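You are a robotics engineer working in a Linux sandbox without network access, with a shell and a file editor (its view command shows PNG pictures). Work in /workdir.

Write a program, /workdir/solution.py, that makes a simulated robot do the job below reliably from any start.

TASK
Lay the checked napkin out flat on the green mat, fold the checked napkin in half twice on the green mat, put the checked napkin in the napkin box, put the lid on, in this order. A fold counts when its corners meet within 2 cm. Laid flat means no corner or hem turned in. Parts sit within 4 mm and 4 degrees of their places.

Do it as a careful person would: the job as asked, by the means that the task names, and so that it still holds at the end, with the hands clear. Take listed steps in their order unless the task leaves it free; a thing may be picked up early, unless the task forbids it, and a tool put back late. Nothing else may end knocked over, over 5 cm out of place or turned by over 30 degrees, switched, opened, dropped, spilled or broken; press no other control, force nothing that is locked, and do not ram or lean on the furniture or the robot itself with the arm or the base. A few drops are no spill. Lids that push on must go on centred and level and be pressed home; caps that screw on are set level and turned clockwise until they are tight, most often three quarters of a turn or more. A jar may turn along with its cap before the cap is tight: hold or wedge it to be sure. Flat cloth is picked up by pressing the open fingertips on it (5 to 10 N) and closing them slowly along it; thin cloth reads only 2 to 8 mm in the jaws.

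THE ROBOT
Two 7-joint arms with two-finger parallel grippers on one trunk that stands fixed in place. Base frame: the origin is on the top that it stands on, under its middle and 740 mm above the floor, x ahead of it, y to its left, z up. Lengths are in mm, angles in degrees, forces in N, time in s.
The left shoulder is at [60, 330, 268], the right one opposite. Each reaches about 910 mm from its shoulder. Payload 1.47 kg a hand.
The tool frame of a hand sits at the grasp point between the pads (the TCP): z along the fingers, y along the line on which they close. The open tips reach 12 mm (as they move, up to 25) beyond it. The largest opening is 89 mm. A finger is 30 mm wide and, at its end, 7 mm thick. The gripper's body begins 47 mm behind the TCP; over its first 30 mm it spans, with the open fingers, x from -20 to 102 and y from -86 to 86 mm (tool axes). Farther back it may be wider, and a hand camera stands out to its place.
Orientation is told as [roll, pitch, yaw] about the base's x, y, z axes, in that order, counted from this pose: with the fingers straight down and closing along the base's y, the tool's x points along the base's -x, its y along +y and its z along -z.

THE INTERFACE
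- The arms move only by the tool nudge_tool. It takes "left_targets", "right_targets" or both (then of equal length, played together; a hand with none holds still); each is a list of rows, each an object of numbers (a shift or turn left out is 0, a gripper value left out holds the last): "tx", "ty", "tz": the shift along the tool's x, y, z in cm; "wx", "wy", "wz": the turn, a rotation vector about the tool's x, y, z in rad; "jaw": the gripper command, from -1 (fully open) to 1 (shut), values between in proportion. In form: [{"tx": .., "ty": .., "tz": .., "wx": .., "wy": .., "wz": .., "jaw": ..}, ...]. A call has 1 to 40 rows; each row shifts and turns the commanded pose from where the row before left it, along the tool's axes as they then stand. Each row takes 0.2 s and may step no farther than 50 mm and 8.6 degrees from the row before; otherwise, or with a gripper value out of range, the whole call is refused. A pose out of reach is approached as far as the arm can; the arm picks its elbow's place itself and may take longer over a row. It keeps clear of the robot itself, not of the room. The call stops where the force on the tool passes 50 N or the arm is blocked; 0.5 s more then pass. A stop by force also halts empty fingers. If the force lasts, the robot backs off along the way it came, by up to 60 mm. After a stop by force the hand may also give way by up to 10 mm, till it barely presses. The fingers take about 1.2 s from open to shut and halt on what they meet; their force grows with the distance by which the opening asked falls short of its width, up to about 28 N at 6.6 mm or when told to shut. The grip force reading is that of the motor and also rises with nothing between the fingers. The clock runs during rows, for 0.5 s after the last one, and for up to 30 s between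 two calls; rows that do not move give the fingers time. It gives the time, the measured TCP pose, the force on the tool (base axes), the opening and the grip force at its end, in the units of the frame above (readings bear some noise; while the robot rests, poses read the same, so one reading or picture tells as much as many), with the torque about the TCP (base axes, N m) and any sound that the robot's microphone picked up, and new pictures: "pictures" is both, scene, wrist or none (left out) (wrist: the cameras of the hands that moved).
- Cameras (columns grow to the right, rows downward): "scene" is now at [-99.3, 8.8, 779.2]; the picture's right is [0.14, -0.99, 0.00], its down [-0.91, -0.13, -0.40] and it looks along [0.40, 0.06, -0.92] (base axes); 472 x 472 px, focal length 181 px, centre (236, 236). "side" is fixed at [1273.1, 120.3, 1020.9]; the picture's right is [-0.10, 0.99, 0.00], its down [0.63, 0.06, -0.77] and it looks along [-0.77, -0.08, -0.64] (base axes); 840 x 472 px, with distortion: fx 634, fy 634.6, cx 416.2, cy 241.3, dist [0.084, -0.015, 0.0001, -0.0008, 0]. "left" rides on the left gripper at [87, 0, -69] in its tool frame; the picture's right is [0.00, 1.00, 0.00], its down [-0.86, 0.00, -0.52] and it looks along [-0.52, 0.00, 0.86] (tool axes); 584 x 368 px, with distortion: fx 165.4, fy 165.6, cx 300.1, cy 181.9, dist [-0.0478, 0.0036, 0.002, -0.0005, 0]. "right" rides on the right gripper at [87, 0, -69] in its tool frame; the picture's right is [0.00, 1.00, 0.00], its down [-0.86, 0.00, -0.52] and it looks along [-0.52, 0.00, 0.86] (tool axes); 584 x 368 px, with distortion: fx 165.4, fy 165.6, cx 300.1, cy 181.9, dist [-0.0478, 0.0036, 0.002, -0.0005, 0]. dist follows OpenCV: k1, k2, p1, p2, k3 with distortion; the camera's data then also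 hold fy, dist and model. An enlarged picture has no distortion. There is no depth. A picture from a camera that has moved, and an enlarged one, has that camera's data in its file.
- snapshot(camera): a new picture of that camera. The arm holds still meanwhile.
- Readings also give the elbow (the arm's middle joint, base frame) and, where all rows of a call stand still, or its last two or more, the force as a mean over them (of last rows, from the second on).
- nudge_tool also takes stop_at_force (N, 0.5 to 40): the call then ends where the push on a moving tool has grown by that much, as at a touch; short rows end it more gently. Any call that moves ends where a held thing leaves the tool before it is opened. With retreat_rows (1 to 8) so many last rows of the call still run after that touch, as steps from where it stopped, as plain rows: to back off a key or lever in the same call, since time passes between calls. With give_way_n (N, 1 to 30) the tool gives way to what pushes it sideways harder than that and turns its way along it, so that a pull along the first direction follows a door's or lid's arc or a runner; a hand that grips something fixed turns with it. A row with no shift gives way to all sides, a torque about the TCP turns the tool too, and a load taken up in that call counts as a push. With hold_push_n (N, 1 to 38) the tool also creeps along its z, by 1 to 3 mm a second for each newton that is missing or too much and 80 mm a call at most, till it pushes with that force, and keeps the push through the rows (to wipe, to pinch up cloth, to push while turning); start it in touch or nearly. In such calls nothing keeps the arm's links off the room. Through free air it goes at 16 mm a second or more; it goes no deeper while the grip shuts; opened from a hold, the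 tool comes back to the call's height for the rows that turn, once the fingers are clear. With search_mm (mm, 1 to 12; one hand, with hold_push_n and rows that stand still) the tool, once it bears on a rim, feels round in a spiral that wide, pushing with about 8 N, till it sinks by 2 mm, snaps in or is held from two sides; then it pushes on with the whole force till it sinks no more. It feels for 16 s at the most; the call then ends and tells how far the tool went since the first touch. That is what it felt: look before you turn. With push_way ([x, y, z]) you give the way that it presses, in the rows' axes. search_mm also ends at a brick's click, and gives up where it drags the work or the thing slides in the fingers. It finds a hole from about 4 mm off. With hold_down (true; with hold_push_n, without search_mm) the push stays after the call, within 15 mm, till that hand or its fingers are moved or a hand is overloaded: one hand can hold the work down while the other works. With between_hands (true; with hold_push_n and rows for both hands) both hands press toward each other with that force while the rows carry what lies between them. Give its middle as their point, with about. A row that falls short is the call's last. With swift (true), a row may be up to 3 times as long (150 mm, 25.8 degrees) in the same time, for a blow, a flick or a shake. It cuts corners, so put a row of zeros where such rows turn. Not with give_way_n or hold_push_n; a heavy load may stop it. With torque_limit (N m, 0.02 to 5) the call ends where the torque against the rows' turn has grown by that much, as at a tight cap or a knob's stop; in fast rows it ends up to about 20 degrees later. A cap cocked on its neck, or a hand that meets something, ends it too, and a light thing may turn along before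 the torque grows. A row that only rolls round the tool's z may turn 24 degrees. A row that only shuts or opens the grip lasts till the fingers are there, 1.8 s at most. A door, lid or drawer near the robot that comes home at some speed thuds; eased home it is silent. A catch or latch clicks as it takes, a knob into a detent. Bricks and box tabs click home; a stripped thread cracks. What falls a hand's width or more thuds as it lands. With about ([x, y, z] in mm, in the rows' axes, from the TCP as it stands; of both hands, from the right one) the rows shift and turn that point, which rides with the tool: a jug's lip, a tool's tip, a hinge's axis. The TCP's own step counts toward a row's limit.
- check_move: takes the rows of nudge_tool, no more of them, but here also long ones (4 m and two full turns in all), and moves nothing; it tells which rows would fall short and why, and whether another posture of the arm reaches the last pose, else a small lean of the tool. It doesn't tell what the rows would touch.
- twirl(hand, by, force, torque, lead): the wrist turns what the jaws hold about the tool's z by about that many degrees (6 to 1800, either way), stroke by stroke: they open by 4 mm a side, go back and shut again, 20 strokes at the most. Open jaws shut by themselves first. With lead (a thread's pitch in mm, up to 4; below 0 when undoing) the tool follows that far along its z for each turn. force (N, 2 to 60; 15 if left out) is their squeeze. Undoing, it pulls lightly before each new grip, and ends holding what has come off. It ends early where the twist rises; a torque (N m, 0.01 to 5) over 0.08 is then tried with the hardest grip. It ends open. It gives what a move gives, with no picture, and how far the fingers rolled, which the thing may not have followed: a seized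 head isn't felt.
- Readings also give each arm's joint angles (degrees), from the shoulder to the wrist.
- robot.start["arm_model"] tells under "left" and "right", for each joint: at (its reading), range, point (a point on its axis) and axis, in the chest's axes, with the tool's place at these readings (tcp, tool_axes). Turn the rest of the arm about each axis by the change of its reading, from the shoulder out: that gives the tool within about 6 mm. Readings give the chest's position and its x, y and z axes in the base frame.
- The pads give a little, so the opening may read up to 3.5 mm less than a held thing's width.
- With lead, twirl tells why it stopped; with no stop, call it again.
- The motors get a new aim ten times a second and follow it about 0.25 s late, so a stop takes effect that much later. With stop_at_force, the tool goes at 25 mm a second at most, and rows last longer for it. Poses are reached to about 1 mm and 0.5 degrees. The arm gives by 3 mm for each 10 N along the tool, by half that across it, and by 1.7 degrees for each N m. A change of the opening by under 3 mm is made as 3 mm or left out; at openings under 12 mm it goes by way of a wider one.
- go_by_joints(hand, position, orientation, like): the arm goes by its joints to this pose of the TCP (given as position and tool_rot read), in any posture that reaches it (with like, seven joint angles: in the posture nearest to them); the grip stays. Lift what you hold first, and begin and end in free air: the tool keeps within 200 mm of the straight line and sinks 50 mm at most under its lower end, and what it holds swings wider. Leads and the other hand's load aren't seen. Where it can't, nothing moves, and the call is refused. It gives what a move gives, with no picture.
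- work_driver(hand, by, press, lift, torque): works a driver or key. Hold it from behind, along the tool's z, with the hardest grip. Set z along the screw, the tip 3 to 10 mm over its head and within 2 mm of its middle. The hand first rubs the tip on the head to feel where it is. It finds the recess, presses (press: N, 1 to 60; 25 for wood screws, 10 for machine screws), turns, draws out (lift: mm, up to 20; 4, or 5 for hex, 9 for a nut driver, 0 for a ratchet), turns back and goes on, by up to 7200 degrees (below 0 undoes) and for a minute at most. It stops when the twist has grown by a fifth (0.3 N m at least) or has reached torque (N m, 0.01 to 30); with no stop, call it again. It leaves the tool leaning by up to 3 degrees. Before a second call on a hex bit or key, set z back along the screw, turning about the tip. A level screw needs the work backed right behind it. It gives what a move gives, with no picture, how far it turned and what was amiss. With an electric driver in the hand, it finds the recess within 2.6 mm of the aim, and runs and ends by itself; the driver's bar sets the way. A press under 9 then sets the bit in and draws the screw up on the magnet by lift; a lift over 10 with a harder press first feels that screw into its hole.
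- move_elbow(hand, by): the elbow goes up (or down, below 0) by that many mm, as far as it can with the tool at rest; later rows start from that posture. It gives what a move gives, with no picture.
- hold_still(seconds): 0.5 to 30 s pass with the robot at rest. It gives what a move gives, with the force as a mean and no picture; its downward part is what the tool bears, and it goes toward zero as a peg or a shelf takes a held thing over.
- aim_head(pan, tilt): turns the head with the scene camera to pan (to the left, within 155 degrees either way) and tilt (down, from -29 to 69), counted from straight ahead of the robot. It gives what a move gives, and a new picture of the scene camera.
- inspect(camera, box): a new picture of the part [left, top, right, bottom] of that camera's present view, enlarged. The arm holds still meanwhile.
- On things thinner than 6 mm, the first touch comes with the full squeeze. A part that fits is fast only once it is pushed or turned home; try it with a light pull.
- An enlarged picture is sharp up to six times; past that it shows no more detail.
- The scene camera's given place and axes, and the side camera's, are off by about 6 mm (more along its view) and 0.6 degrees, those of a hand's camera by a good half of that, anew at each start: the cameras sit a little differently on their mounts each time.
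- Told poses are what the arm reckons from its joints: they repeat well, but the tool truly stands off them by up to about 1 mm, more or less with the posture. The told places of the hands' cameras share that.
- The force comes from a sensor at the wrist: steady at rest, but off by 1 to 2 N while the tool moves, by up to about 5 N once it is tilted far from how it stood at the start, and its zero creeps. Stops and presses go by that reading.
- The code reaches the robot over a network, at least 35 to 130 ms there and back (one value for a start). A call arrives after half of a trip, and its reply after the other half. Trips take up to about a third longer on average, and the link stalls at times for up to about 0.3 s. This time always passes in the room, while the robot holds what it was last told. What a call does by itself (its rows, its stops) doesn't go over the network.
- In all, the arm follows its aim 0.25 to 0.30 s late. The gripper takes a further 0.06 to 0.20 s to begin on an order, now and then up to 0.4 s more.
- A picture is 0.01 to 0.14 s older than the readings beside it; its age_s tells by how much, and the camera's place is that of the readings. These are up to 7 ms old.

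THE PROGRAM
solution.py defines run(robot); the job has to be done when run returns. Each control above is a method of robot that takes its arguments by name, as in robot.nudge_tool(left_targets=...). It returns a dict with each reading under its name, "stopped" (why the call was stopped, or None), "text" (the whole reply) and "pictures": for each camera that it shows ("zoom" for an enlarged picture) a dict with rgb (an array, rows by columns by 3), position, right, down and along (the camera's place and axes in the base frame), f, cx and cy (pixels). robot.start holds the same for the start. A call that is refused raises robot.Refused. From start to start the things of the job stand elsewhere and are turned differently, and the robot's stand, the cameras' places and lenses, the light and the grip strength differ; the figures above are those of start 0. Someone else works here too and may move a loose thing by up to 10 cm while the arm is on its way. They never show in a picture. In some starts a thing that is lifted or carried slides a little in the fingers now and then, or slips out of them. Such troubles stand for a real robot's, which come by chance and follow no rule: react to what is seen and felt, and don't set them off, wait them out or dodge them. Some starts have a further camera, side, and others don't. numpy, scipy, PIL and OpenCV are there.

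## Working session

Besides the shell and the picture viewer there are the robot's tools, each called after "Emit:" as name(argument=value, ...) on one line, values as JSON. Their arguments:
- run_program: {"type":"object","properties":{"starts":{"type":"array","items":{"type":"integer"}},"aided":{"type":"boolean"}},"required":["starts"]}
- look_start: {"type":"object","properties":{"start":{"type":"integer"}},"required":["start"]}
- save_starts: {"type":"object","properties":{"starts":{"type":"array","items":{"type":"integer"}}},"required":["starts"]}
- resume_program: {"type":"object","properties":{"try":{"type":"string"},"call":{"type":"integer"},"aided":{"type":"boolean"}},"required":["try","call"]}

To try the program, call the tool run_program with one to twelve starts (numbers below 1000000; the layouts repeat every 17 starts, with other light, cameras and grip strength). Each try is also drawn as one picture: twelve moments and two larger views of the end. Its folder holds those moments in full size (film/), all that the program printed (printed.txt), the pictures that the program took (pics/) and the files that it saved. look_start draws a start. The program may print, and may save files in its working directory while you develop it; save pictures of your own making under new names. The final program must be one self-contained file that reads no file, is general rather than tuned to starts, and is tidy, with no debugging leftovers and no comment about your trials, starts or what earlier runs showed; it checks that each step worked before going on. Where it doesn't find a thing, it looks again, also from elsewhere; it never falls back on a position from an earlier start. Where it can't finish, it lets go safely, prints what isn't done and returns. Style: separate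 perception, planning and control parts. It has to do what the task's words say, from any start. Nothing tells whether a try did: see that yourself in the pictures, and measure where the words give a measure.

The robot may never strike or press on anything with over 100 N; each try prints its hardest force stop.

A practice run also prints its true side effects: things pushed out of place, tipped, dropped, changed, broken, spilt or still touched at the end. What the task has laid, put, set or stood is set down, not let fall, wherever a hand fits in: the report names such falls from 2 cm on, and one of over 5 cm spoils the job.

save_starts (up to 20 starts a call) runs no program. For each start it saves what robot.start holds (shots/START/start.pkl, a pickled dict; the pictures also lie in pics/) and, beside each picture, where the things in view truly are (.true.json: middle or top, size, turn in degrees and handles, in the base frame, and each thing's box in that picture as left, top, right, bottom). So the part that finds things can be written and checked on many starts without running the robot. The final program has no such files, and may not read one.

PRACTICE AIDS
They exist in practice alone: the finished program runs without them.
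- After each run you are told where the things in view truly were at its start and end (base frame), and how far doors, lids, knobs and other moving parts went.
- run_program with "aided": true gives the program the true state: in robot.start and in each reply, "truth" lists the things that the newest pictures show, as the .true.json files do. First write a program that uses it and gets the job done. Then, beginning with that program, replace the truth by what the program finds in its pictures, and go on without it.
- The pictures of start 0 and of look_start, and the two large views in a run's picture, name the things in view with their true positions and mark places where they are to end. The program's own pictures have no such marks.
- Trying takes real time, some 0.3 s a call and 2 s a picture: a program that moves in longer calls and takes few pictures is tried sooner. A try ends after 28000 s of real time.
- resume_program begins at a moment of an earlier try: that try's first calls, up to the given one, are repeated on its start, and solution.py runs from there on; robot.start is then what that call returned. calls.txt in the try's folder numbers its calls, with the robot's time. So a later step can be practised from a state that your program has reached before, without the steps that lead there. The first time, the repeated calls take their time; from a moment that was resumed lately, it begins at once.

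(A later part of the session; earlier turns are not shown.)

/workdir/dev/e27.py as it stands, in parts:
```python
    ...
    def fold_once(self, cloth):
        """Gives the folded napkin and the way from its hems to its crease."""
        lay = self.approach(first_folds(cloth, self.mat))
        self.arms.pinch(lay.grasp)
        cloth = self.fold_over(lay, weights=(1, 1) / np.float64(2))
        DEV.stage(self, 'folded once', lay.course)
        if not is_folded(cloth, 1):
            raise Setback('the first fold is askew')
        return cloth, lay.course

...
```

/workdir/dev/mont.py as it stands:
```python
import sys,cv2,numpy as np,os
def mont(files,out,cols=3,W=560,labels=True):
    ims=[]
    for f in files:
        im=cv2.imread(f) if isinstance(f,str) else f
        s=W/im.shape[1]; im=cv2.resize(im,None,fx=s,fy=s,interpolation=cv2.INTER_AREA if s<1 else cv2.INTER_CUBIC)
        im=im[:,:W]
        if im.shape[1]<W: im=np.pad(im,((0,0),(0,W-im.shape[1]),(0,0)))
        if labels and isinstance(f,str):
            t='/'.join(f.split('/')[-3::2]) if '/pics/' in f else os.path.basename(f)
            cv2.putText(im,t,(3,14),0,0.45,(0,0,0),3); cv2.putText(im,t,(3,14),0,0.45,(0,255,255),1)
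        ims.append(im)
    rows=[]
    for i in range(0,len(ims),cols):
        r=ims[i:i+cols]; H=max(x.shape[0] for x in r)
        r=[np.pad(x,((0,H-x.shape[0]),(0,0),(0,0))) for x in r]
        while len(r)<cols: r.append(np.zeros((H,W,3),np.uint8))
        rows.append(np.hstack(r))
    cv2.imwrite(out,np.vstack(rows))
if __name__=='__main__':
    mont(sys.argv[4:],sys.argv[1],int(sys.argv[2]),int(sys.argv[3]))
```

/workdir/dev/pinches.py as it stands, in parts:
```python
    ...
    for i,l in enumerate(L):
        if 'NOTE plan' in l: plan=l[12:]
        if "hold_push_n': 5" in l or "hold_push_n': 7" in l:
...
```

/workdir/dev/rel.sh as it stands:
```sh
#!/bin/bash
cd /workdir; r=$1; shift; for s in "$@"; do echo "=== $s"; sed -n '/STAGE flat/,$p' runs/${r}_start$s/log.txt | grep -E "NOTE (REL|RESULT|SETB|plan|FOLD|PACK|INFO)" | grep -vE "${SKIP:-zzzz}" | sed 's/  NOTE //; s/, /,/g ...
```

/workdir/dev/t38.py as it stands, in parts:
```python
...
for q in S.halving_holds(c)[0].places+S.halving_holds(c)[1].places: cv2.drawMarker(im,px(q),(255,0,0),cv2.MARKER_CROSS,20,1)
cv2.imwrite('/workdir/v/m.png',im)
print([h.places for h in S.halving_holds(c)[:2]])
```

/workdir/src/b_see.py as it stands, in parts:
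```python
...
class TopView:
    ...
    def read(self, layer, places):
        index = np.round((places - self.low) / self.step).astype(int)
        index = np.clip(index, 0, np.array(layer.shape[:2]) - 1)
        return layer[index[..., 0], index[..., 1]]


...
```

Emit:
run_program(starts=[0,1,2,3,4,5,6,7,9,10,11,12], aided=true)

```text
start 0: the program ran to its end; ended at 369 s after 206 calls; force stops 0; side effects: none; picture: runs/068_start0/film.png
truly, at the start (base frame, mm): checked napkin middle [336.0, -126.0, 21.0], its own corners [[425.0, -151.0, 1.0], [345.0, -53.0, 2.0], [364.0, -71.0, 24.0], [273.0, -226.0, 24.0]], 20% lying open; green mat top [265.0, -100.0, 0.0], turned 90.0 degrees; napkin box top [253.0, 158.0, 4.0], turned -163.0 degrees; napkin box middle [253.0, 158.0, 20.0], turned -163.0 degrees; bow lid middle [307.0, -322.0, 22.0], turned -24.0 degrees
truly, at the end (base frame, mm): checked napkin middle [345.0, -5.0, 3.0], its own corners [[415.0, 54.0, 1.0], [394.0, 92.0, 1.0], [371.0, 105.0, 15.0], [408.0, 69.0, 1.0]], 29% lying open; green mat top [265.0, -100.0, 0.0], turned 90.0 degrees; napkin box top [318.0, 364.0, 4.0], turned -180.0 degrees; napkin box middle [318.0, 364.0, 20.0], turned -180.0 degrees; bow lid middle [318.0, -405.0, 22.0], turned 0.0 degrees
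on.py", line 1997, in run
    try: (experiment if 'experiment' in globals() else _run)(DEV.wrap(robot))
         ~~~~~~~~~~~~~~~~~~~~~~~~~~~~~~~~~~~~~~~~~~~~~~~~~~~^^^^^^^^^^^^^^^^^
  File "solution.py", line 2014, in experiment
    cloth,toward=job.square_up(cloth,toward)
                 ~~~~~~~~~~~~~^^^^^^^^^^^^^^
  File "solution.py", line 1791, in square_up
    lay = self.approach(squaring_lays(cloth, toward_crease, self.mat, self.blocks), BITE + 10)
  File "solution.py", line 1689, in approach
    raise Setback('the napkin is out of reach')
<run_path>.Setback: the napkin is out of reach

start 1: the program ran to its end; ended at 433 s after 254 calls; force stops 0; side effects: gift napkin is still touched; picture: runs/068_start1/film.png
truly, at the start (base frame, mm): checked napkin middle [405.0, -17.0, 20.0], its own corners [[493.0, -36.0, 1.0], [412.0, 34.0, 1.0], [434.0, 27.0, 42.0], [357.0, -143.0, 26.0]], 23% lying open; green mat top [365.0, 0.0, 0.0], turned 90.0 degrees; napkin box top [404.0, 256.0, 4.0], turned -71.0 degrees; napkin box middle [404.0, 256.0, 20.0], turned -71.0 degrees; bow lid middle [346.0, -241.0, 22.0], turned 1.0 degrees
truly, at the end (base frame, mm): checked napkin middle [509.0, -152.0, 94.0], its own corners [[532.0, -50.0, 46.0], [468.0, -111.0, 1.0], [490.0, -114.0, 1.0], [523.0, -68.0, 53.0]], 10% lying open; green mat top [365.0, 0.0, 0.0], turned 90.0 degrees; napkin box top [399.0, 385.0, 4.0], turned -90.0 degrees; napkin box middle [399.0, 385.0, 20.0], turned -90.0 degrees; bow lid middle [482.0, -384.0, 22.0], turned 1.0 degrees
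ap(robot))
         ~~~~~~~~~~~~~~~~~~~~~~~~~~~~~~~~~~~~~~~~~~~~~~~~~~~^^^^^^^^^^^^^^^^^
  File "solution.py", line 2015, in experiment
    if spread(2)>25: cloth,toward=job.square_up(cloth,toward)
                                  ~~~~~~~~~~~~~^^^^^^^^^^^^^^
  File "solution.py", line 1795, in square_up
    cloth = self.hang_and_lay(lay)
  File "solution.py", line 1732, in hang_and_lay
    self.arms.move(lay.stances(), step=15)
    ~~~~~~~~~~~~~~^^^^^^^^^^^^^^^^^^^^^^^^
  File "solution.py", line 1346, in move
    raise Setback(stopped)
<run_path>.Setback: the left hand fell short of its aim

start 2: the program ran to its end; ended at 511 s after 285 calls; force stops 0; side effects: none; picture: runs/068_start2/film.png
truly, at the start (base frame, mm): checked napkin middle [410.0, 13.0, 20.0], its own corners [[490.0, -5.0, 9.0], [449.0, 87.0, 1.0], [453.0, 63.0, 6.0], [338.0, -107.0, 23.0]], 23% lying open; green mat top [365.0, 50.0, 0.0], turned 90.0 degrees; napkin box top [456.0, 231.0, 4.0], turned 88.0 degrees; napkin box middle [456.0, 231.0, 20.0], turned 88.0 degrees; bow lid middle [358.0, -209.0, 22.0], turned 138.0 degrees
truly, at the end (base frame, mm): checked napkin middle [390.0, -158.0, 9.0], its own corners [[471.0, -216.0, 1.0], [454.0, -270.0, 7.0], [466.0, -28.0, 1.0], [473.0, -53.0, 4.0]], 36% lying open; green mat top [365.0, 50.0, 0.0], turned 90.0 degrees; napkin box top [460.0, 385.0, 4.0], turned 90.0 degrees; napkin box middle [460.0, 385.0, 20.0], turned 90.0 degrees; bow lid middle [482.0, -385.0, 22.0], turned -176.0 degrees

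start 3: the program ran to its end; ended at 572 s after 320 calls; force stops 0; side effects: napkin box is still touched; gift napkin is still touched; picture: runs/068_start3/film.png
truly, at the start (base frame, mm): checked napkin middle [316.0, 19.0, 19.0], its own corners [[391.0, -25.0, 1.0], [338.0, 65.0, 1.0], [356.0, 58.0, 36.0], [243.0, -88.0, 6.0]], 22% lying open; green mat top [315.0, 0.0, 0.0], turned 90.0 degrees; napkin box top [345.0, 248.0, 4.0], turned -158.0 degrees; napkin box middle [345.0, 248.0, 20.0], turned -158.0 degrees; bow lid middle [368.0, -260.0, 22.0], turned -38.0 degrees
truly, at the end (base frame, mm): checked napkin middle [369.0, 138.0, 36.0], its own corners [[435.0, 200.0, 42.0], [413.0, 216.0, 35.0], [399.0, 237.0, 36.0], [405.0, 223.0, 32.0]], 21% lying open; green mat top [315.0, 0.0, 0.0], turned 90.0 degrees; napkin box top [393.0, 204.0, 23.0], turned -161.0 degrees; napkin box middle [390.0, 203.0, 39.0], turned -161.0 degrees; bow lid middle [429.0, -384.0, 22.0], turned 0.0 degrees
 call last):
  File "solution.py", line 1997, in run
    try: (experiment if 'experiment' in globals() else _run)(DEV.wrap(robot))
         ~~~~~~~~~~~~~~~~~~~~~~~~~~~~~~~~~~~~~~~~~~~~~~~~~~~^^^^^^^^^^^^^^^^^
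  File "solution.py", line 2017, in experiment
    job.pack(cloth,toward); job.close_box(); job.arms.travel({})
    ~~~~~~~~^^^^^^^^^^^^^^
  File "solution.py", line 1814, in pack
    self.arms.move(lay.stances(), step=15)
    ~~~~~~~~~~~~~~^^^^^^^^^^^^^^^^^^^^^^^^
  File "solution.py", line 1346, in move
    raise Setback(stopped)
<run_path>.Setback: the right hand fell short of its aim

start 4: the program ran to its end; ended at 424 s after 238 calls; force stops 0; side effects: none; picture: runs/068_start4/film.png
truly, at the start (base frame, mm): checked napkin middle [270.0, 39.0, 20.0], its own corners [[358.0, 31.0, 5.0], [271.0, 86.0, 1.0], [282.0, 94.0, 1.0], [211.0, -85.0, 1.0]], 21% lying open; green mat top [265.0, 50.0, 0.0], turned 90.0 degrees; napkin box top [288.0, 306.0, 4.0], turned -10.0 degrees; napkin box middle [288.0, 306.0, 20.0], turned -10.0 degrees; bow lid middle [280.0, -213.0, 22.0], turned -101.0 degrees
truly, at the end (base frame, mm): checked napkin middle [361.0, 4.0, 6.0], its own corners [[403.0, 105.0, 1.0], [424.0, 55.0, 1.0], [441.0, 20.0, 2.0], [410.0, 83.0, 11.0]], 27% lying open; green mat top [265.0, 50.0, 0.0], turned 90.0 degrees; napkin box top [319.0, 384.0, 4.0], turned 0.0 degrees; napkin box middle [319.0, 384.0, 20.0], turned 0.0 degrees; bow lid middle [377.0, -384.0, 22.0], turned -89.0 degrees
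on.py", line 1997, in run
    try: (experiment if 'experiment' in globals() else _run)(DEV.wrap(robot))
         ~~~~~~~~~~~~~~~~~~~~~~~~~~~~~~~~~~~~~~~~~~~~~~~~~~~^^^^^^^^^^^^^^^^^
  File "solution.py", line 2014, in experiment
    cloth,toward=job.square_up(cloth,toward)
                 ~~~~~~~~~~~~~^^^^^^^^^^^^^^
  File "solution.py", line 1791, in square_up
    lay = self.approach(squaring_lays(cloth, toward_crease, self.mat, self.blocks), BITE + 10)
  File "solution.py", line 1689, in approach
    raise Setback('the napkin is out of reach')
<run_path>.Setback: the napkin is out of reach

start 5: the program ran to its end; ended at 511 s after 279 calls; force stops 0; side effects: none; picture: runs/068_start5/film.png
truly, at the start (base frame, mm): checked napkin middle [448.0, -49.0, 23.0], its own corners [[507.0, -119.0, 2.0], [511.0, 0.0, 1.0], [505.0, -35.0, 13.0], [332.0, -116.0, 1.0]], 21% lying open; green mat top [365.0, -50.0, 0.0], turned 90.0 degrees; napkin box top [398.0, 225.0, 4.0], turned 141.0 degrees; napkin box middle [398.0, 225.0, 20.0], turned 141.0 degrees; bow lid middle [436.0, -314.0, 22.0], turned -29.0 degrees
truly, at the end (base frame, mm): checked napkin middle [397.0, -147.0, 11.0], its own corners [[494.0, -190.0, 1.0], [451.0, -52.0, 19.0], [474.0, -45.0, 3.0], [468.0, -148.0, 1.0]], 32% lying open; green mat top [365.0, -50.0, 0.0], turned 90.0 degrees; napkin box top [408.0, 386.0, 4.0], turned 180.0 degrees; napkin box middle [408.0, 386.0, 20.0], turned 180.0 degrees; bow lid middle [440.0, -384.0, 22.0], turned 1.0 degrees

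start 6: the program ran to its end; ended at 567 s after 309 calls; force stops 0; side effects: none; picture: runs/068_start6/film.png
truly, at the start (base frame, mm): checked napkin middle [474.0, -90.0, 19.0], its own corners [[555.0, -121.0, 1.0], [481.0, -41.0, 1.0], [477.0, -62.0, 49.0], [447.0, -227.0, 1.0]], 23% lying open; green mat top [415.0, -150.0, 0.0], turned 90.0 degrees; napkin box top [416.0, 122.0, 4.0], turned -102.0 degrees; napkin box middle [416.0, 122.0, 20.0], turned -102.0 degrees; bow lid middle [394.0, -446.0, 22.0], turned 91.0 degrees
truly, at the end (base frame, mm): checked napkin middle [419.0, 118.0, 9.0], its own corners [[508.0, 182.0, 8.0], [506.0, 184.0, 5.0], [491.0, 195.0, 5.0], [502.0, 132.0, 7.0]], 26% lying open; green mat top [415.0, -150.0, 0.0], turned 90.0 degrees; napkin box top [417.0, 122.0, 4.0], turned -103.0 degrees; napkin box middle [417.0, 122.0, 20.0], turned -103.0 degrees; bow lid middle [417.0, 121.0, 44.0], turned 77.0 degrees; teal t-shirt middle [269.0, -723.0, 36.0], its own corners (two of the hem, then the upper outer ends) [[265.0, -644.0, 5.0], [273.0, -716.0, 5.0], [171.0, -772.0, 5.0], [346.0, -668.0, 5.0]], the middle of its top edge [246.0, -807.0, 9.0], 20% lying open; washing tub middle [260.0, -720.0, 35.0], turned 180.0 degrees

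start 7: the program ran to its end; ended at 650 s after 364 calls; force stops 0; side effects: none; picture: runs/068_start7/film.png
truly, at the start (base frame, mm): checked napkin middle [375.0, -5.0, 21.0], its own corners [[469.0, -28.0, 4.0], [386.0, 41.0, 1.0], [404.0, 44.0, 28.0], [352.0, -124.0, 5.0]], 22% lying open; green mat top [415.0, 0.0, 0.0], turned 90.0 degrees; napkin box top [516.0, 263.0, 4.0], turned -10.0 degrees; napkin box middle [516.0, 263.0, 20.0], turned -10.0 degrees; bow lid middle [467.0, -303.0, 22.0], turned 89.0 degrees
truly, at the end (base frame, mm): checked napkin middle [532.0, 257.0, 9.0], its own corners [[614.0, 324.0, 12.0], [601.0, 319.0, 6.0], [620.0, 293.0, 22.0], [613.0, 316.0, 10.0]], 27% lying open; green mat top [415.0, 0.0, 0.0], turned 90.0 degrees; napkin box top [517.0, 262.0, 4.0], turned -11.0 degrees; napkin box middle [517.0, 262.0, 20.0], turned -11.0 degrees; bow lid middle [515.0, 262.0, 44.0], turned 79.0 degrees; teal t-shirt middle [269.0, -573.0, 36.0], its own corners (two of the hem, then the upper outer ends) [[265.0, -494.0, 5.0], [273.0, -566.0, 5.0], [171.0, -622.0, 5.0], [346.0, -518.0, 5.0]], the middle of its top edge [246.0, -657.0, 9.0], 20% lying open; washing tub middle [260.0, -570.0, 35.0], turned 180.0 degrees

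start 9: the program ran to its end; ended at 412 s after 228 calls; force stops 0; side effects: none; picture: runs/068_start9/film.png
truly, at the start (base frame, mm): checked napkin middle [324.0, -57.0, 23.0], its own corners [[401.0, -113.0, 1.0], [350.0, -38.0, 0.0], [375.0, -25.0, 16.0], [212.0, -136.0, 1.0]], 21% lying open; green mat top [315.0, -50.0, 0.0], turned 90.0 degrees; napkin box top [337.0, 121.0, 4.0], turned 168.0 degrees; napkin box middle [337.0, 121.0, 20.0], turned 168.0 degrees; bow lid middle [318.0, -288.0, 22.0], turned 57.0 degrees
truly, at the end (base frame, mm): checked napkin middle [394.0, -153.0, 9.0], its own corners [[472.0, -64.0, 17.0], [477.0, -56.0, 9.0], [498.0, -196.0, 1.0], [479.0, -222.0, 2.0]], 32% lying open; green mat top [315.0, -50.0, 0.0], turned 90.0 degrees; napkin box top [328.0, 385.0, 4.0], turned -180.0 degrees; napkin box middle [328.0, 385.0, 20.0], turned -180.0 degrees; bow lid middle [327.0, -385.0, 22.0], turned 90.0 degrees

start 10: the program ran to its end; ended at 427 s after 231 calls; force stops 0; side effects: none; picture: runs/068_start10/film.png
truly, at the start (base frame, mm): checked napkin middle [415.0, -133.0, 20.0], its own corners [[498.0, -146.0, 2.0], [456.0, -63.0, 1.0], [414.0, -92.0, 47.0], [358.0, -230.0, 25.0]], 25% lying open; green mat top [415.0, -100.0, 0.0], turned 90.0 degrees; napkin box top [378.0, 108.0, 4.0], turned 133.0 degrees; napkin box middle [378.0, 108.0, 20.0], turned 133.0 degrees; bow lid middle [363.0, -360.0, 22.0], turned 57.0 degrees
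truly, at the end (base frame, mm): checked napkin middle [395.0, -113.0, 6.0], its own corners [[491.0, -82.0, 9.0], [464.0, -70.0, 1.0], [428.0, -31.0, 1.0], [471.0, -59.0, 13.0]], 26% lying open; green mat top [415.0, -100.0, 0.0], turned 90.0 degrees; napkin box top [369.0, 364.0, 4.0], turned 90.0 degrees; napkin box middle [369.0, 364.0, 20.0], turned 90.0 degrees; bow lid middle [368.0, -405.0, 22.0], turned 91.0 degrees

start 11: the program ran to its end; ended at 341 s after 183 calls; force stops 0; side effects: none; picture: runs/068_start11/film.png
truly, at the start (base frame, mm): checked napkin middle [395.0, 33.0, 22.0], its own corners [[482.0, -5.0, 1.0], [436.0, 102.0, 1.0], [418.0, 82.0, 31.0], [322.0, -77.0, 24.0]], 21% lying open; green mat top [365.0, 0.0, 0.0], turned 90.0 degrees; napkin box top [398.0, 247.0, 4.0], turned 42.0 degrees; napkin box middle [398.0, 247.0, 20.0], turned 42.0 degrees; bow lid middle [342.0, -184.0, 22.0], turned -69.0 degrees
truly, at the end (base frame, mm): checked napkin middle [363.0, -31.0, 5.0], its own corners [[493.0, -203.0, 1.0], [282.0, -162.0, 1.0], [274.0, 119.0, 11.0], [493.0, 103.0, 23.0]], 75% lying open; green mat top [365.0, 0.0, 0.0], turned 90.0 degrees; napkin box top [396.0, 384.0, 4.0], turned 0.0 degrees; napkin box middle [396.0, 384.0, 20.0], turned 0.0 degrees; bow lid middle [338.0, -385.0, 22.0], turned -90.0 degrees

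start 12: the program ran to its end; ended at 428 s after 229 calls; force stops 0; side effects: gift napkin is still touched; picture: runs/068_start12/film.png
truly, at the start (base frame, mm): checked napkin middle [239.0, -25.0, 19.0], its own corners [[325.0, -36.0, 7.0], [257.0, 25.0, 1.0], [266.0, 30.0, 20.0], [156.0, -124.0, 1.0]], 21% lying open; green mat top [265.0, -50.0, 0.0], turned 90.0 degrees; napkin box top [312.0, 223.0, 4.0], turned 57.0 degrees; napkin box middle [312.0, 223.0, 20.0], turned 57.0 degrees; bow lid middle [390.0, -433.0, 22.0], turned -173.0 degrees
truly, at the end (base frame, mm): checked napkin middle [322.0, -5.0, 10.0], its own corners [[373.0, -157.0, 1.0], [382.0, -113.0, 11.0], [358.0, 130.0, 9.0], [433.0, 86.0, 8.0]], 45% lying open; green mat top [265.0, -50.0, 0.0], turned 90.0 degrees; napkin box top [318.0, 384.0, 4.0], turned 90.0 degrees; napkin box middle [318.0, 384.0, 20.0], turned 90.0 degrees; bow lid middle [399.0, -433.0, 22.0], turned 180.0 degrees
(DEV.wrap(robot))
         ~~~~~~~~~~~~~~~~~~~~~~~~~~~~~~~~~~~~~~~~~~~~~~~~~~~^^^^^^^^^^^^^^^^^
  File "solution.py", line 2013, in experiment
    cloth,toward=job.fold_once(cloth); cloth,toward=job.fold_again(cloth,toward)
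                                                    ~~~~~~~~~~~~~~^^^^^^^^^^^^^^
  File "solution.py", line 1780, in fold_again
    lay = replace(lay, grasp=self.raise_ridge(lay.grasp))
                             ~~~~~~~~~~~~~~~~^^^^^^^^^^^
  File "solution.py", line 1773, in raise_ridge
    raise Setback('the fingers are empty')
<run_path>.Setback: the fingers are empty
```

```bash
cd /workdir; SKIP="is_folded|FOLD|PACK|landed" dev/rel.sh 068 0 1 2 3 4 5 6 | sed 's/INFO //; s/np.float64//g' | cut -c1-120
```

```text
=== 0
plan middle w321 lr t-2 c180 -235
before [[-149,-159,1],[-156,155,1],[154,-152,2],[142,151,1]]
pinched [[-139,-158,1],[-142,158,1],[140,-155,2],[135,153,1]]
hang [[239,-155,36],[237,160,37],[242,-156,35],[237,152,41]]
end [[156,-157,2],[158,158,2],[156,-158,4],[154,152,3]]
RESULT [2,7,309,310,315,316] top 11.0
plan middle w160 lr t0 c-90 -215
before [[-157,-76,4],[-156,-76,2],[159,-77,2],[153,-73,3]]
regrip left 2.0
regrip left 2.3
regrip right 2.0
regrip right 2.0
regrip right 2.3
regrip left 2.3
pinched [[-116,-38,4],[-121,-40,3],[140,-41,4],[129,-36,4]]
hang [[197,-44,51],[202,-43,44],[227,-1,1],[222,-34,30]]
end [[131,-45,1],[146,-38,1],[182,-1,15],[169,-24,1]]
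RESULT [17,27,30,43,53,69] top 18.0
=== 1
plan middle w320 lr t-3 c180 -235
before [[-155,-155,6],[-152,152,1],[157,-158,1],[157,149,1]]
pinched [[-142,-158,2],[-136,155,1],[141,-159,1],[143,149,1]]
hang [[239,-158,33],[233,155,39],[240,-160,34],[227,139,46]]
end [[156,-159,1],[144,154,13],[158,-160,1],[155,145,5]]
RESULT [2,16,304,305,313,315] top 18.0
plan middle w161 lr t1 c-90 -215
before [[-158,-82,1],[-157,-80,1],[147,-75,5],[156,-64,13]]
regrip left 2.5
regrip right 10.8
regrip right 2.9
regrip left 2.5
pinched [[-119,-71,3],[-122,-73,1],[123,-56,9],[132,-43,13]]
hang [[202,-63,38],[202,-63,32],[221,-53,46],[229,-43,30]]
end [[123,-72,1],[124,-70,1],[147,-52,3],[154,-60,10]]
RESULT [2,13,29,31,33,34] top 22.0
plan hem w164 lr t-17 c168 -215
before [[115,64,3],[124,70,10],[133,38,1],[131,39,1]]
scoop [('left',3.2,4.9),('right',5.1,9.0)]
pinched [[115,64,4],[122,75,10],[134,36,1],[131,42,1]]
hang [[212,55,44],[215,74,33],[190,21,1],[180,21,1]]
end [[158,58,2],[150,76,10],[150,37,1],[146,45,1]]
RESULT [9,17,22,22,33,41] top 28.0
plan hem w157 lr t2 c168 -215
before [[103,48,1],[99,56,1],[102,88,10],[110,69,2]]
scoop [('left',3.6,6.0),('right',2.9,7.8)]
pinched [[103,50,1],[99,57,1],[97,87,12],[108,72,5]]
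hang [[184,19,1],[162,18,1],[213,89,45],[207,71,52]]
=== 2
plan middle w311 lr t-90 c180 -235
before [[-156,-155,1],[-147,151,2],[156,-156,1],[152,152,1]]
pinched [[-143,-157,1],[-129,152,2],[143,-159,1],[139,153,1]]
hang [[234,-154,33],[236,152,44],[234,-157,32],[244,152,36]]
end [[156,-160,6],[144,152,5],[160,-161,8],[153,152,11]]
RESULT [5,11,312,312,313,313] top 19.0
plan middle w161 lr t1 c-90 -215
before [[-156,-85,8],[-155,-81,6],[157,-73,11],[157,-64,5]]
regrip left 2.8
regrip right 3.2
regrip left 3.2
pinched [[-119,-83,7],[-121,-80,6],[121,-72,12],[122,-63,6]]
hang [[207,-74,34],[204,-70,31],[226,-72,35],[223,-61,32]]
end [[124,-73,2],[158,-73,1],[161,-72,10],[161,-62,9]]
RESULT [10,10,14,34,38,39] top 20.0
plan hem w166 lr t-11 c168 -215
before [[117,73,9],[128,36,2],[128,70,1],[127,73,10]]
scoop [('left',1.6,5.8),('right',3.2,5.0)]
pinched [[117,69,9],[129,34,2],[129,67,1],[126,68,12]]
hang [[223,57,31],[226,-59,4],[202,-22,1],[237,56,29]]
end [[163,54,4],[169,-104,5],[184,-54,1],[171,53,3]]
RESULT [9,52,108,111,157,158] top 29.0
plan hem w181 lr t3 c168 -215
before [[124,78,3],[116,79,4],[131,-78,5],[144,-28,1]]
scoop [('left',7.2,7.2),('right',8.8,7.1)]
scoop [('left',7.6,8.0),('right',6.4,7.2)]
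scoop [('left',8.0,8.5),('right',3.6,6.7)]
scoop [('left',2.8,6.0)]
pinched [[114,95,1],[124,79,3],[137,-77,6],[150,-28,1]]
hang [[217,99,56],[218,71,30],[237,-93,6],[232,-57,1]]
end [[145,98,1],[157,75,4],[182,-142,7],[188,-85,1]]
RESULT [26,57,163,188,218,242] top 38.0
=== 3
plan middle w316 lr t-4 c180 -235
before [[-150,-141,10],[-152,155,1],[157,-157,1],[158,151,1]]
pinched [[-135,-146,10],[-138,158,1],[143,-157,1],[143,152,1]]
hang [[219,-146,40],[223,155,36],[223,-154,35],[224,146,40]]
end [[154,-148,1],[150,157,4],[149,-158,1],[154,153,1]]
RESULT [6,11,301,305,311,315] top 13.0
plan middle w159 lr t1 c-90 -215
before [[-143,-79,1],[-153,-74,1],[158,-76,1],[162,-72,4]]
regrip left 2.9
regrip right 3.2
regrip left 2.9
pinched [[-109,-71,1],[-118,-66,1],[113,-73,1],[117,-70,4]]
hang [[211,-64,41],[205,-69,46],[207,-64,49],[218,-62,31]]
end [[148,-71,9],[137,-78,1],[149,-75,8],[153,-70,11]]
RESULT [4,5,7,14,15,20] top 17.0
plan hem w167 lr t-11 c168 -215
before [[124,74,9],[123,79,11],[131,64,1],[128,76,8]]
scoop [('left',10.4,6.2),('right',3.2,5.1)]
scoop [('left',10.4,4.8)]
scoop [('left',3.2,3.6)]
pinched [[134,66,10],[133,71,13],[140,56,1],[135,66,10]]
hang [[220,82,37],[225,91,40],[224,51,9],[223,73,42]]
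end [[149,73,8],[158,86,5],[177,50,6],[161,67,5]]
RESULT [14,17,19,23,36,41] top 22.0
plan hem w163 lr t-1 c168 -215
before [[122,68,5],[109,74,8],[119,87,5],[137,51,6]]
scoop [('left',3.2,3.9),('right',3.5,4.2)]
pinched [[124,65,5],[113,71,8],[123,82,5],[141,46,6]]
hang [[219,62,41],[216,70,37],[217,82,38],[217,36,10]]
end [[160,63,4],[149,70,8],[160,82,4],[181,38,7]]
RESULT [13,17,19,33,45,49] top 29.0
plan hem w161 lr t24 c-166 -30
before [[123,55,4],[113,63,8],[124,75,4],[143,29,7]]
scoop [('left',3.2,5.1),('right',2.9,7.5)]
pinched [[123,58,4],[113,65,8],[123,78,4],[144,33,8]]
hang [[35,56,67],[18,65,61],[25,78,63],[34,28,38]]
=== 4
plan middle w272 lr t-84 c180 -235
before [[-150,-155,3],[-153,103,1],[149,-89,1],[142,122,1]]
pinched [[-139,-151,4],[-140,107,1],[139,-93,1],[127,123,1]]
hang [[224,-146,37],[240,138,33],[234,-106,34],[253,143,45]]
end [[136,-154,9],[156,159,1],[154,-106,1],[149,145,12]]
RESULT [19,52,251,265,299,314] top 21.0
plan middle w150 lr t3 c-90 -215
before [[-110,-83,1],[-159,-67,9],[154,-73,1],[140,-67,12]]
regrip left 2.3
regrip right 2.7
regrip left 2.3
pinched [[-66,-80,1],[-117,-68,9],[138,-50,1],[120,-43,12]]
hang [[223,-70,82],[213,-57,31],[230,-37,7],[234,-43,36]]
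end [[97,-71,2],[132,-54,1],[182,-33,1],[160,-40,11]]
RESULT [25,33,39,54,71,93] top 22.0
=== 5
plan middle w319 lr t-0 c180 -235
before [[-146,-152,1],[-154,152,8],[157,-151,6],[150,156,14]]
pinched [[-138,-154,1],[-139,156,7],[140,-154,6],[138,154,14]]
hang [[242,-148,40],[232,158,35],[245,-153,36],[250,154,35]]
end [[143,-146,7],[155,156,6],[155,-152,15],[146,150,25]]
RESULT [16,22,297,302,302,308] top 25.0
plan middle w160 lr t1 c-90 -215
before [[-153,-79,15],[-148,-67,7],[155,-75,6],[148,-66,25]]
regrip left 2.9
regrip right 11.2
regrip right 10.9
regrip right 10.9
regrip left 2.9
pinched [[-107,-75,14],[-101,-63,6],[117,-68,7],[111,-56,25]]
hang [[204,-69,51],[207,-61,55],[226,-54,32],[245,-51,45]]
end [[132,-65,1],[133,-54,1],[158,-48,1],[153,-39,27]]
RESULT [11,26,28,31,36,42] top 27.0
plan hem w162 lr t-19 c168 -215
before [[113,70,27],[123,74,1],[136,46,1],[126,48,1]]
scoop [('left',2.9,4.4),('right',3.2,3.4)]
pinched [[105,64,25],[118,67,1],[130,34,1],[119,37,1]]
hang [[228,60,49],[213,68,36],[248,-31,1],[240,-23,1]]
end [[137,62,20],[149,73,2],[203,-33,1],[187,-19,1]]
RESULT [21,24,98,100,118,119] top 25.0
plan hem w154 lr t-2 c168 -215
before [[107,66,20],[120,76,2],[171,-32,1],[155,-17,1]]
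scoop [('left',9.0,4.9),('right',2.6,3.1)]
scoop [('left',3.2,4.6)]
pinched [[112,63,20],[125,72,2],[170,-36,1],[155,-20,1]]
hang [[222,66,52],[211,78,35],[235,-31,1],[220,-20,1]]
end [[135,71,19],[156,83,3],[205,-55,1],[171,-19,1]]
RESULT [29,49,99,103,146,146] top 33.0
=== 6
plan middle w312 lr t-92 c176 -235
before [[-155,-161,1],[-149,141,13],[148,-143,13],[153,156,1]]
pinched [[-141,-163,1],[-135,140,12],[135,-146,12],[140,157,1]]
hang [[236,-156,34],[224,145,43],[266,-140,43],[245,154,35]]
end [[100,-158,1],[143,138,1],[149,-145,3],[159,151,2]]
RESULT [21,51,283,297,299,314] top 16.0
plan middle w159 lr t3 c-90 -215
before [[-147,-72,3],[-158,-22,1],[150,-85,2],[137,-68,1]]
regrip left 2.6
regrip right 2.6
regrip left 2.9
pinched [[-118,-73,8],[-133,-24,1],[127,-82,4],[115,-68,1]]
hang [[177,-67,48],[219,-24,18],[244,-78,40],[219,-69,42]]
end [[135,-68,1],[156,-9,14],[160,-77,1],[142,-63,1]]
RESULT [9,23,27,57,64,69] top 25.0
plan hem w169 lr t-15 c168 -215
before [[63,60,14],[121,35,1],[116,43,1],[131,60,1]]
scoop [('left',2.9,7.4),('right',4.5,7.0)]
pinched [[59,62,9],[117,33,1],[112,42,1],[126,59,1]]
hang [[224,62,97],[203,22,36],[222,58,43],[239,58,37]]
end [[143,79,1],[153,27,3],[151,57,1],[163,63,1]]
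RESULT [13,23,26,30,37,53] top 28.0
plan hem w165 lr t-1 c168 -215
before [[115,31,3],[114,61,1],[107,83,1],[126,66,1]]
scoop [('left',3.8,4.7),('right',3.8,8.0)]
pinched [[115,23,3],[114,52,1],[108,74,1],[124,59,1]]
hang [[207,23,30],[216,61,42],[218,79,50],[229,66,37]]
end [[157,20,2],[150,52,1],[146,75,1],[162,60,1]]
RESULT [14,21,23,33,41,56] top 29.0
plan hem w166 lr t30 c-165 -30
before [[113,60,1],[108,82,1],[122,28,2],[124,69,1]]
scoop [('left',4.5,4.4),('right',6.7,6.6)]
scoop [('right',7.0,9.5)]
scoop [('right',7.0,11.3)]
scoop [('right',7.0,6.5)]
pinched [[116,62,1],[109,84,1],[125,31,2],[126,74,1]]
hang [[20,64,67],[7,65,77],[22,27,54],[30,71,59]]
end [[-25,83,5],[-42,89,5],[-17,31,7],[-24,81,8]]
RESULT [4,18,20,51,52,63] top 29.0
```

```bash
cd /workdir && cat > dev/after.py <<'EOF'
import sys,re,glob,subprocess
run=sys.argv[1]; n=int(sys.argv[2]); w=sys.argv[3]; F=[]
for s in sys.argv[4:]:
    L=open(f'/workdir/runs/{run}_start{s}/log.txt').read()
    i=L.find('STAGE flat')
    if i<0: continue
    k=L[:i].count('STAGE unfold')+1
    T=sorted(glob.glob(f'/workdir/runs/{run}_start{s}/top_*.png'))
    # first top picture with the first fold's plan
    nplan=len(re.findall(r'NOTE plan',L[:i]))
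    T=T[nplan:][:n] if len(T)>nplan else T[-n:]
    F+=T+[T[-1]]*(n-len(T))
subprocess.run(['python3','/workdir/dev/mont.py','/workdir/v/m.png',str(n),w]+F)
EOF
python3 dev/after.py 068 6 330 0 1 2 3 4 5 6
```

```text
(no output)
```

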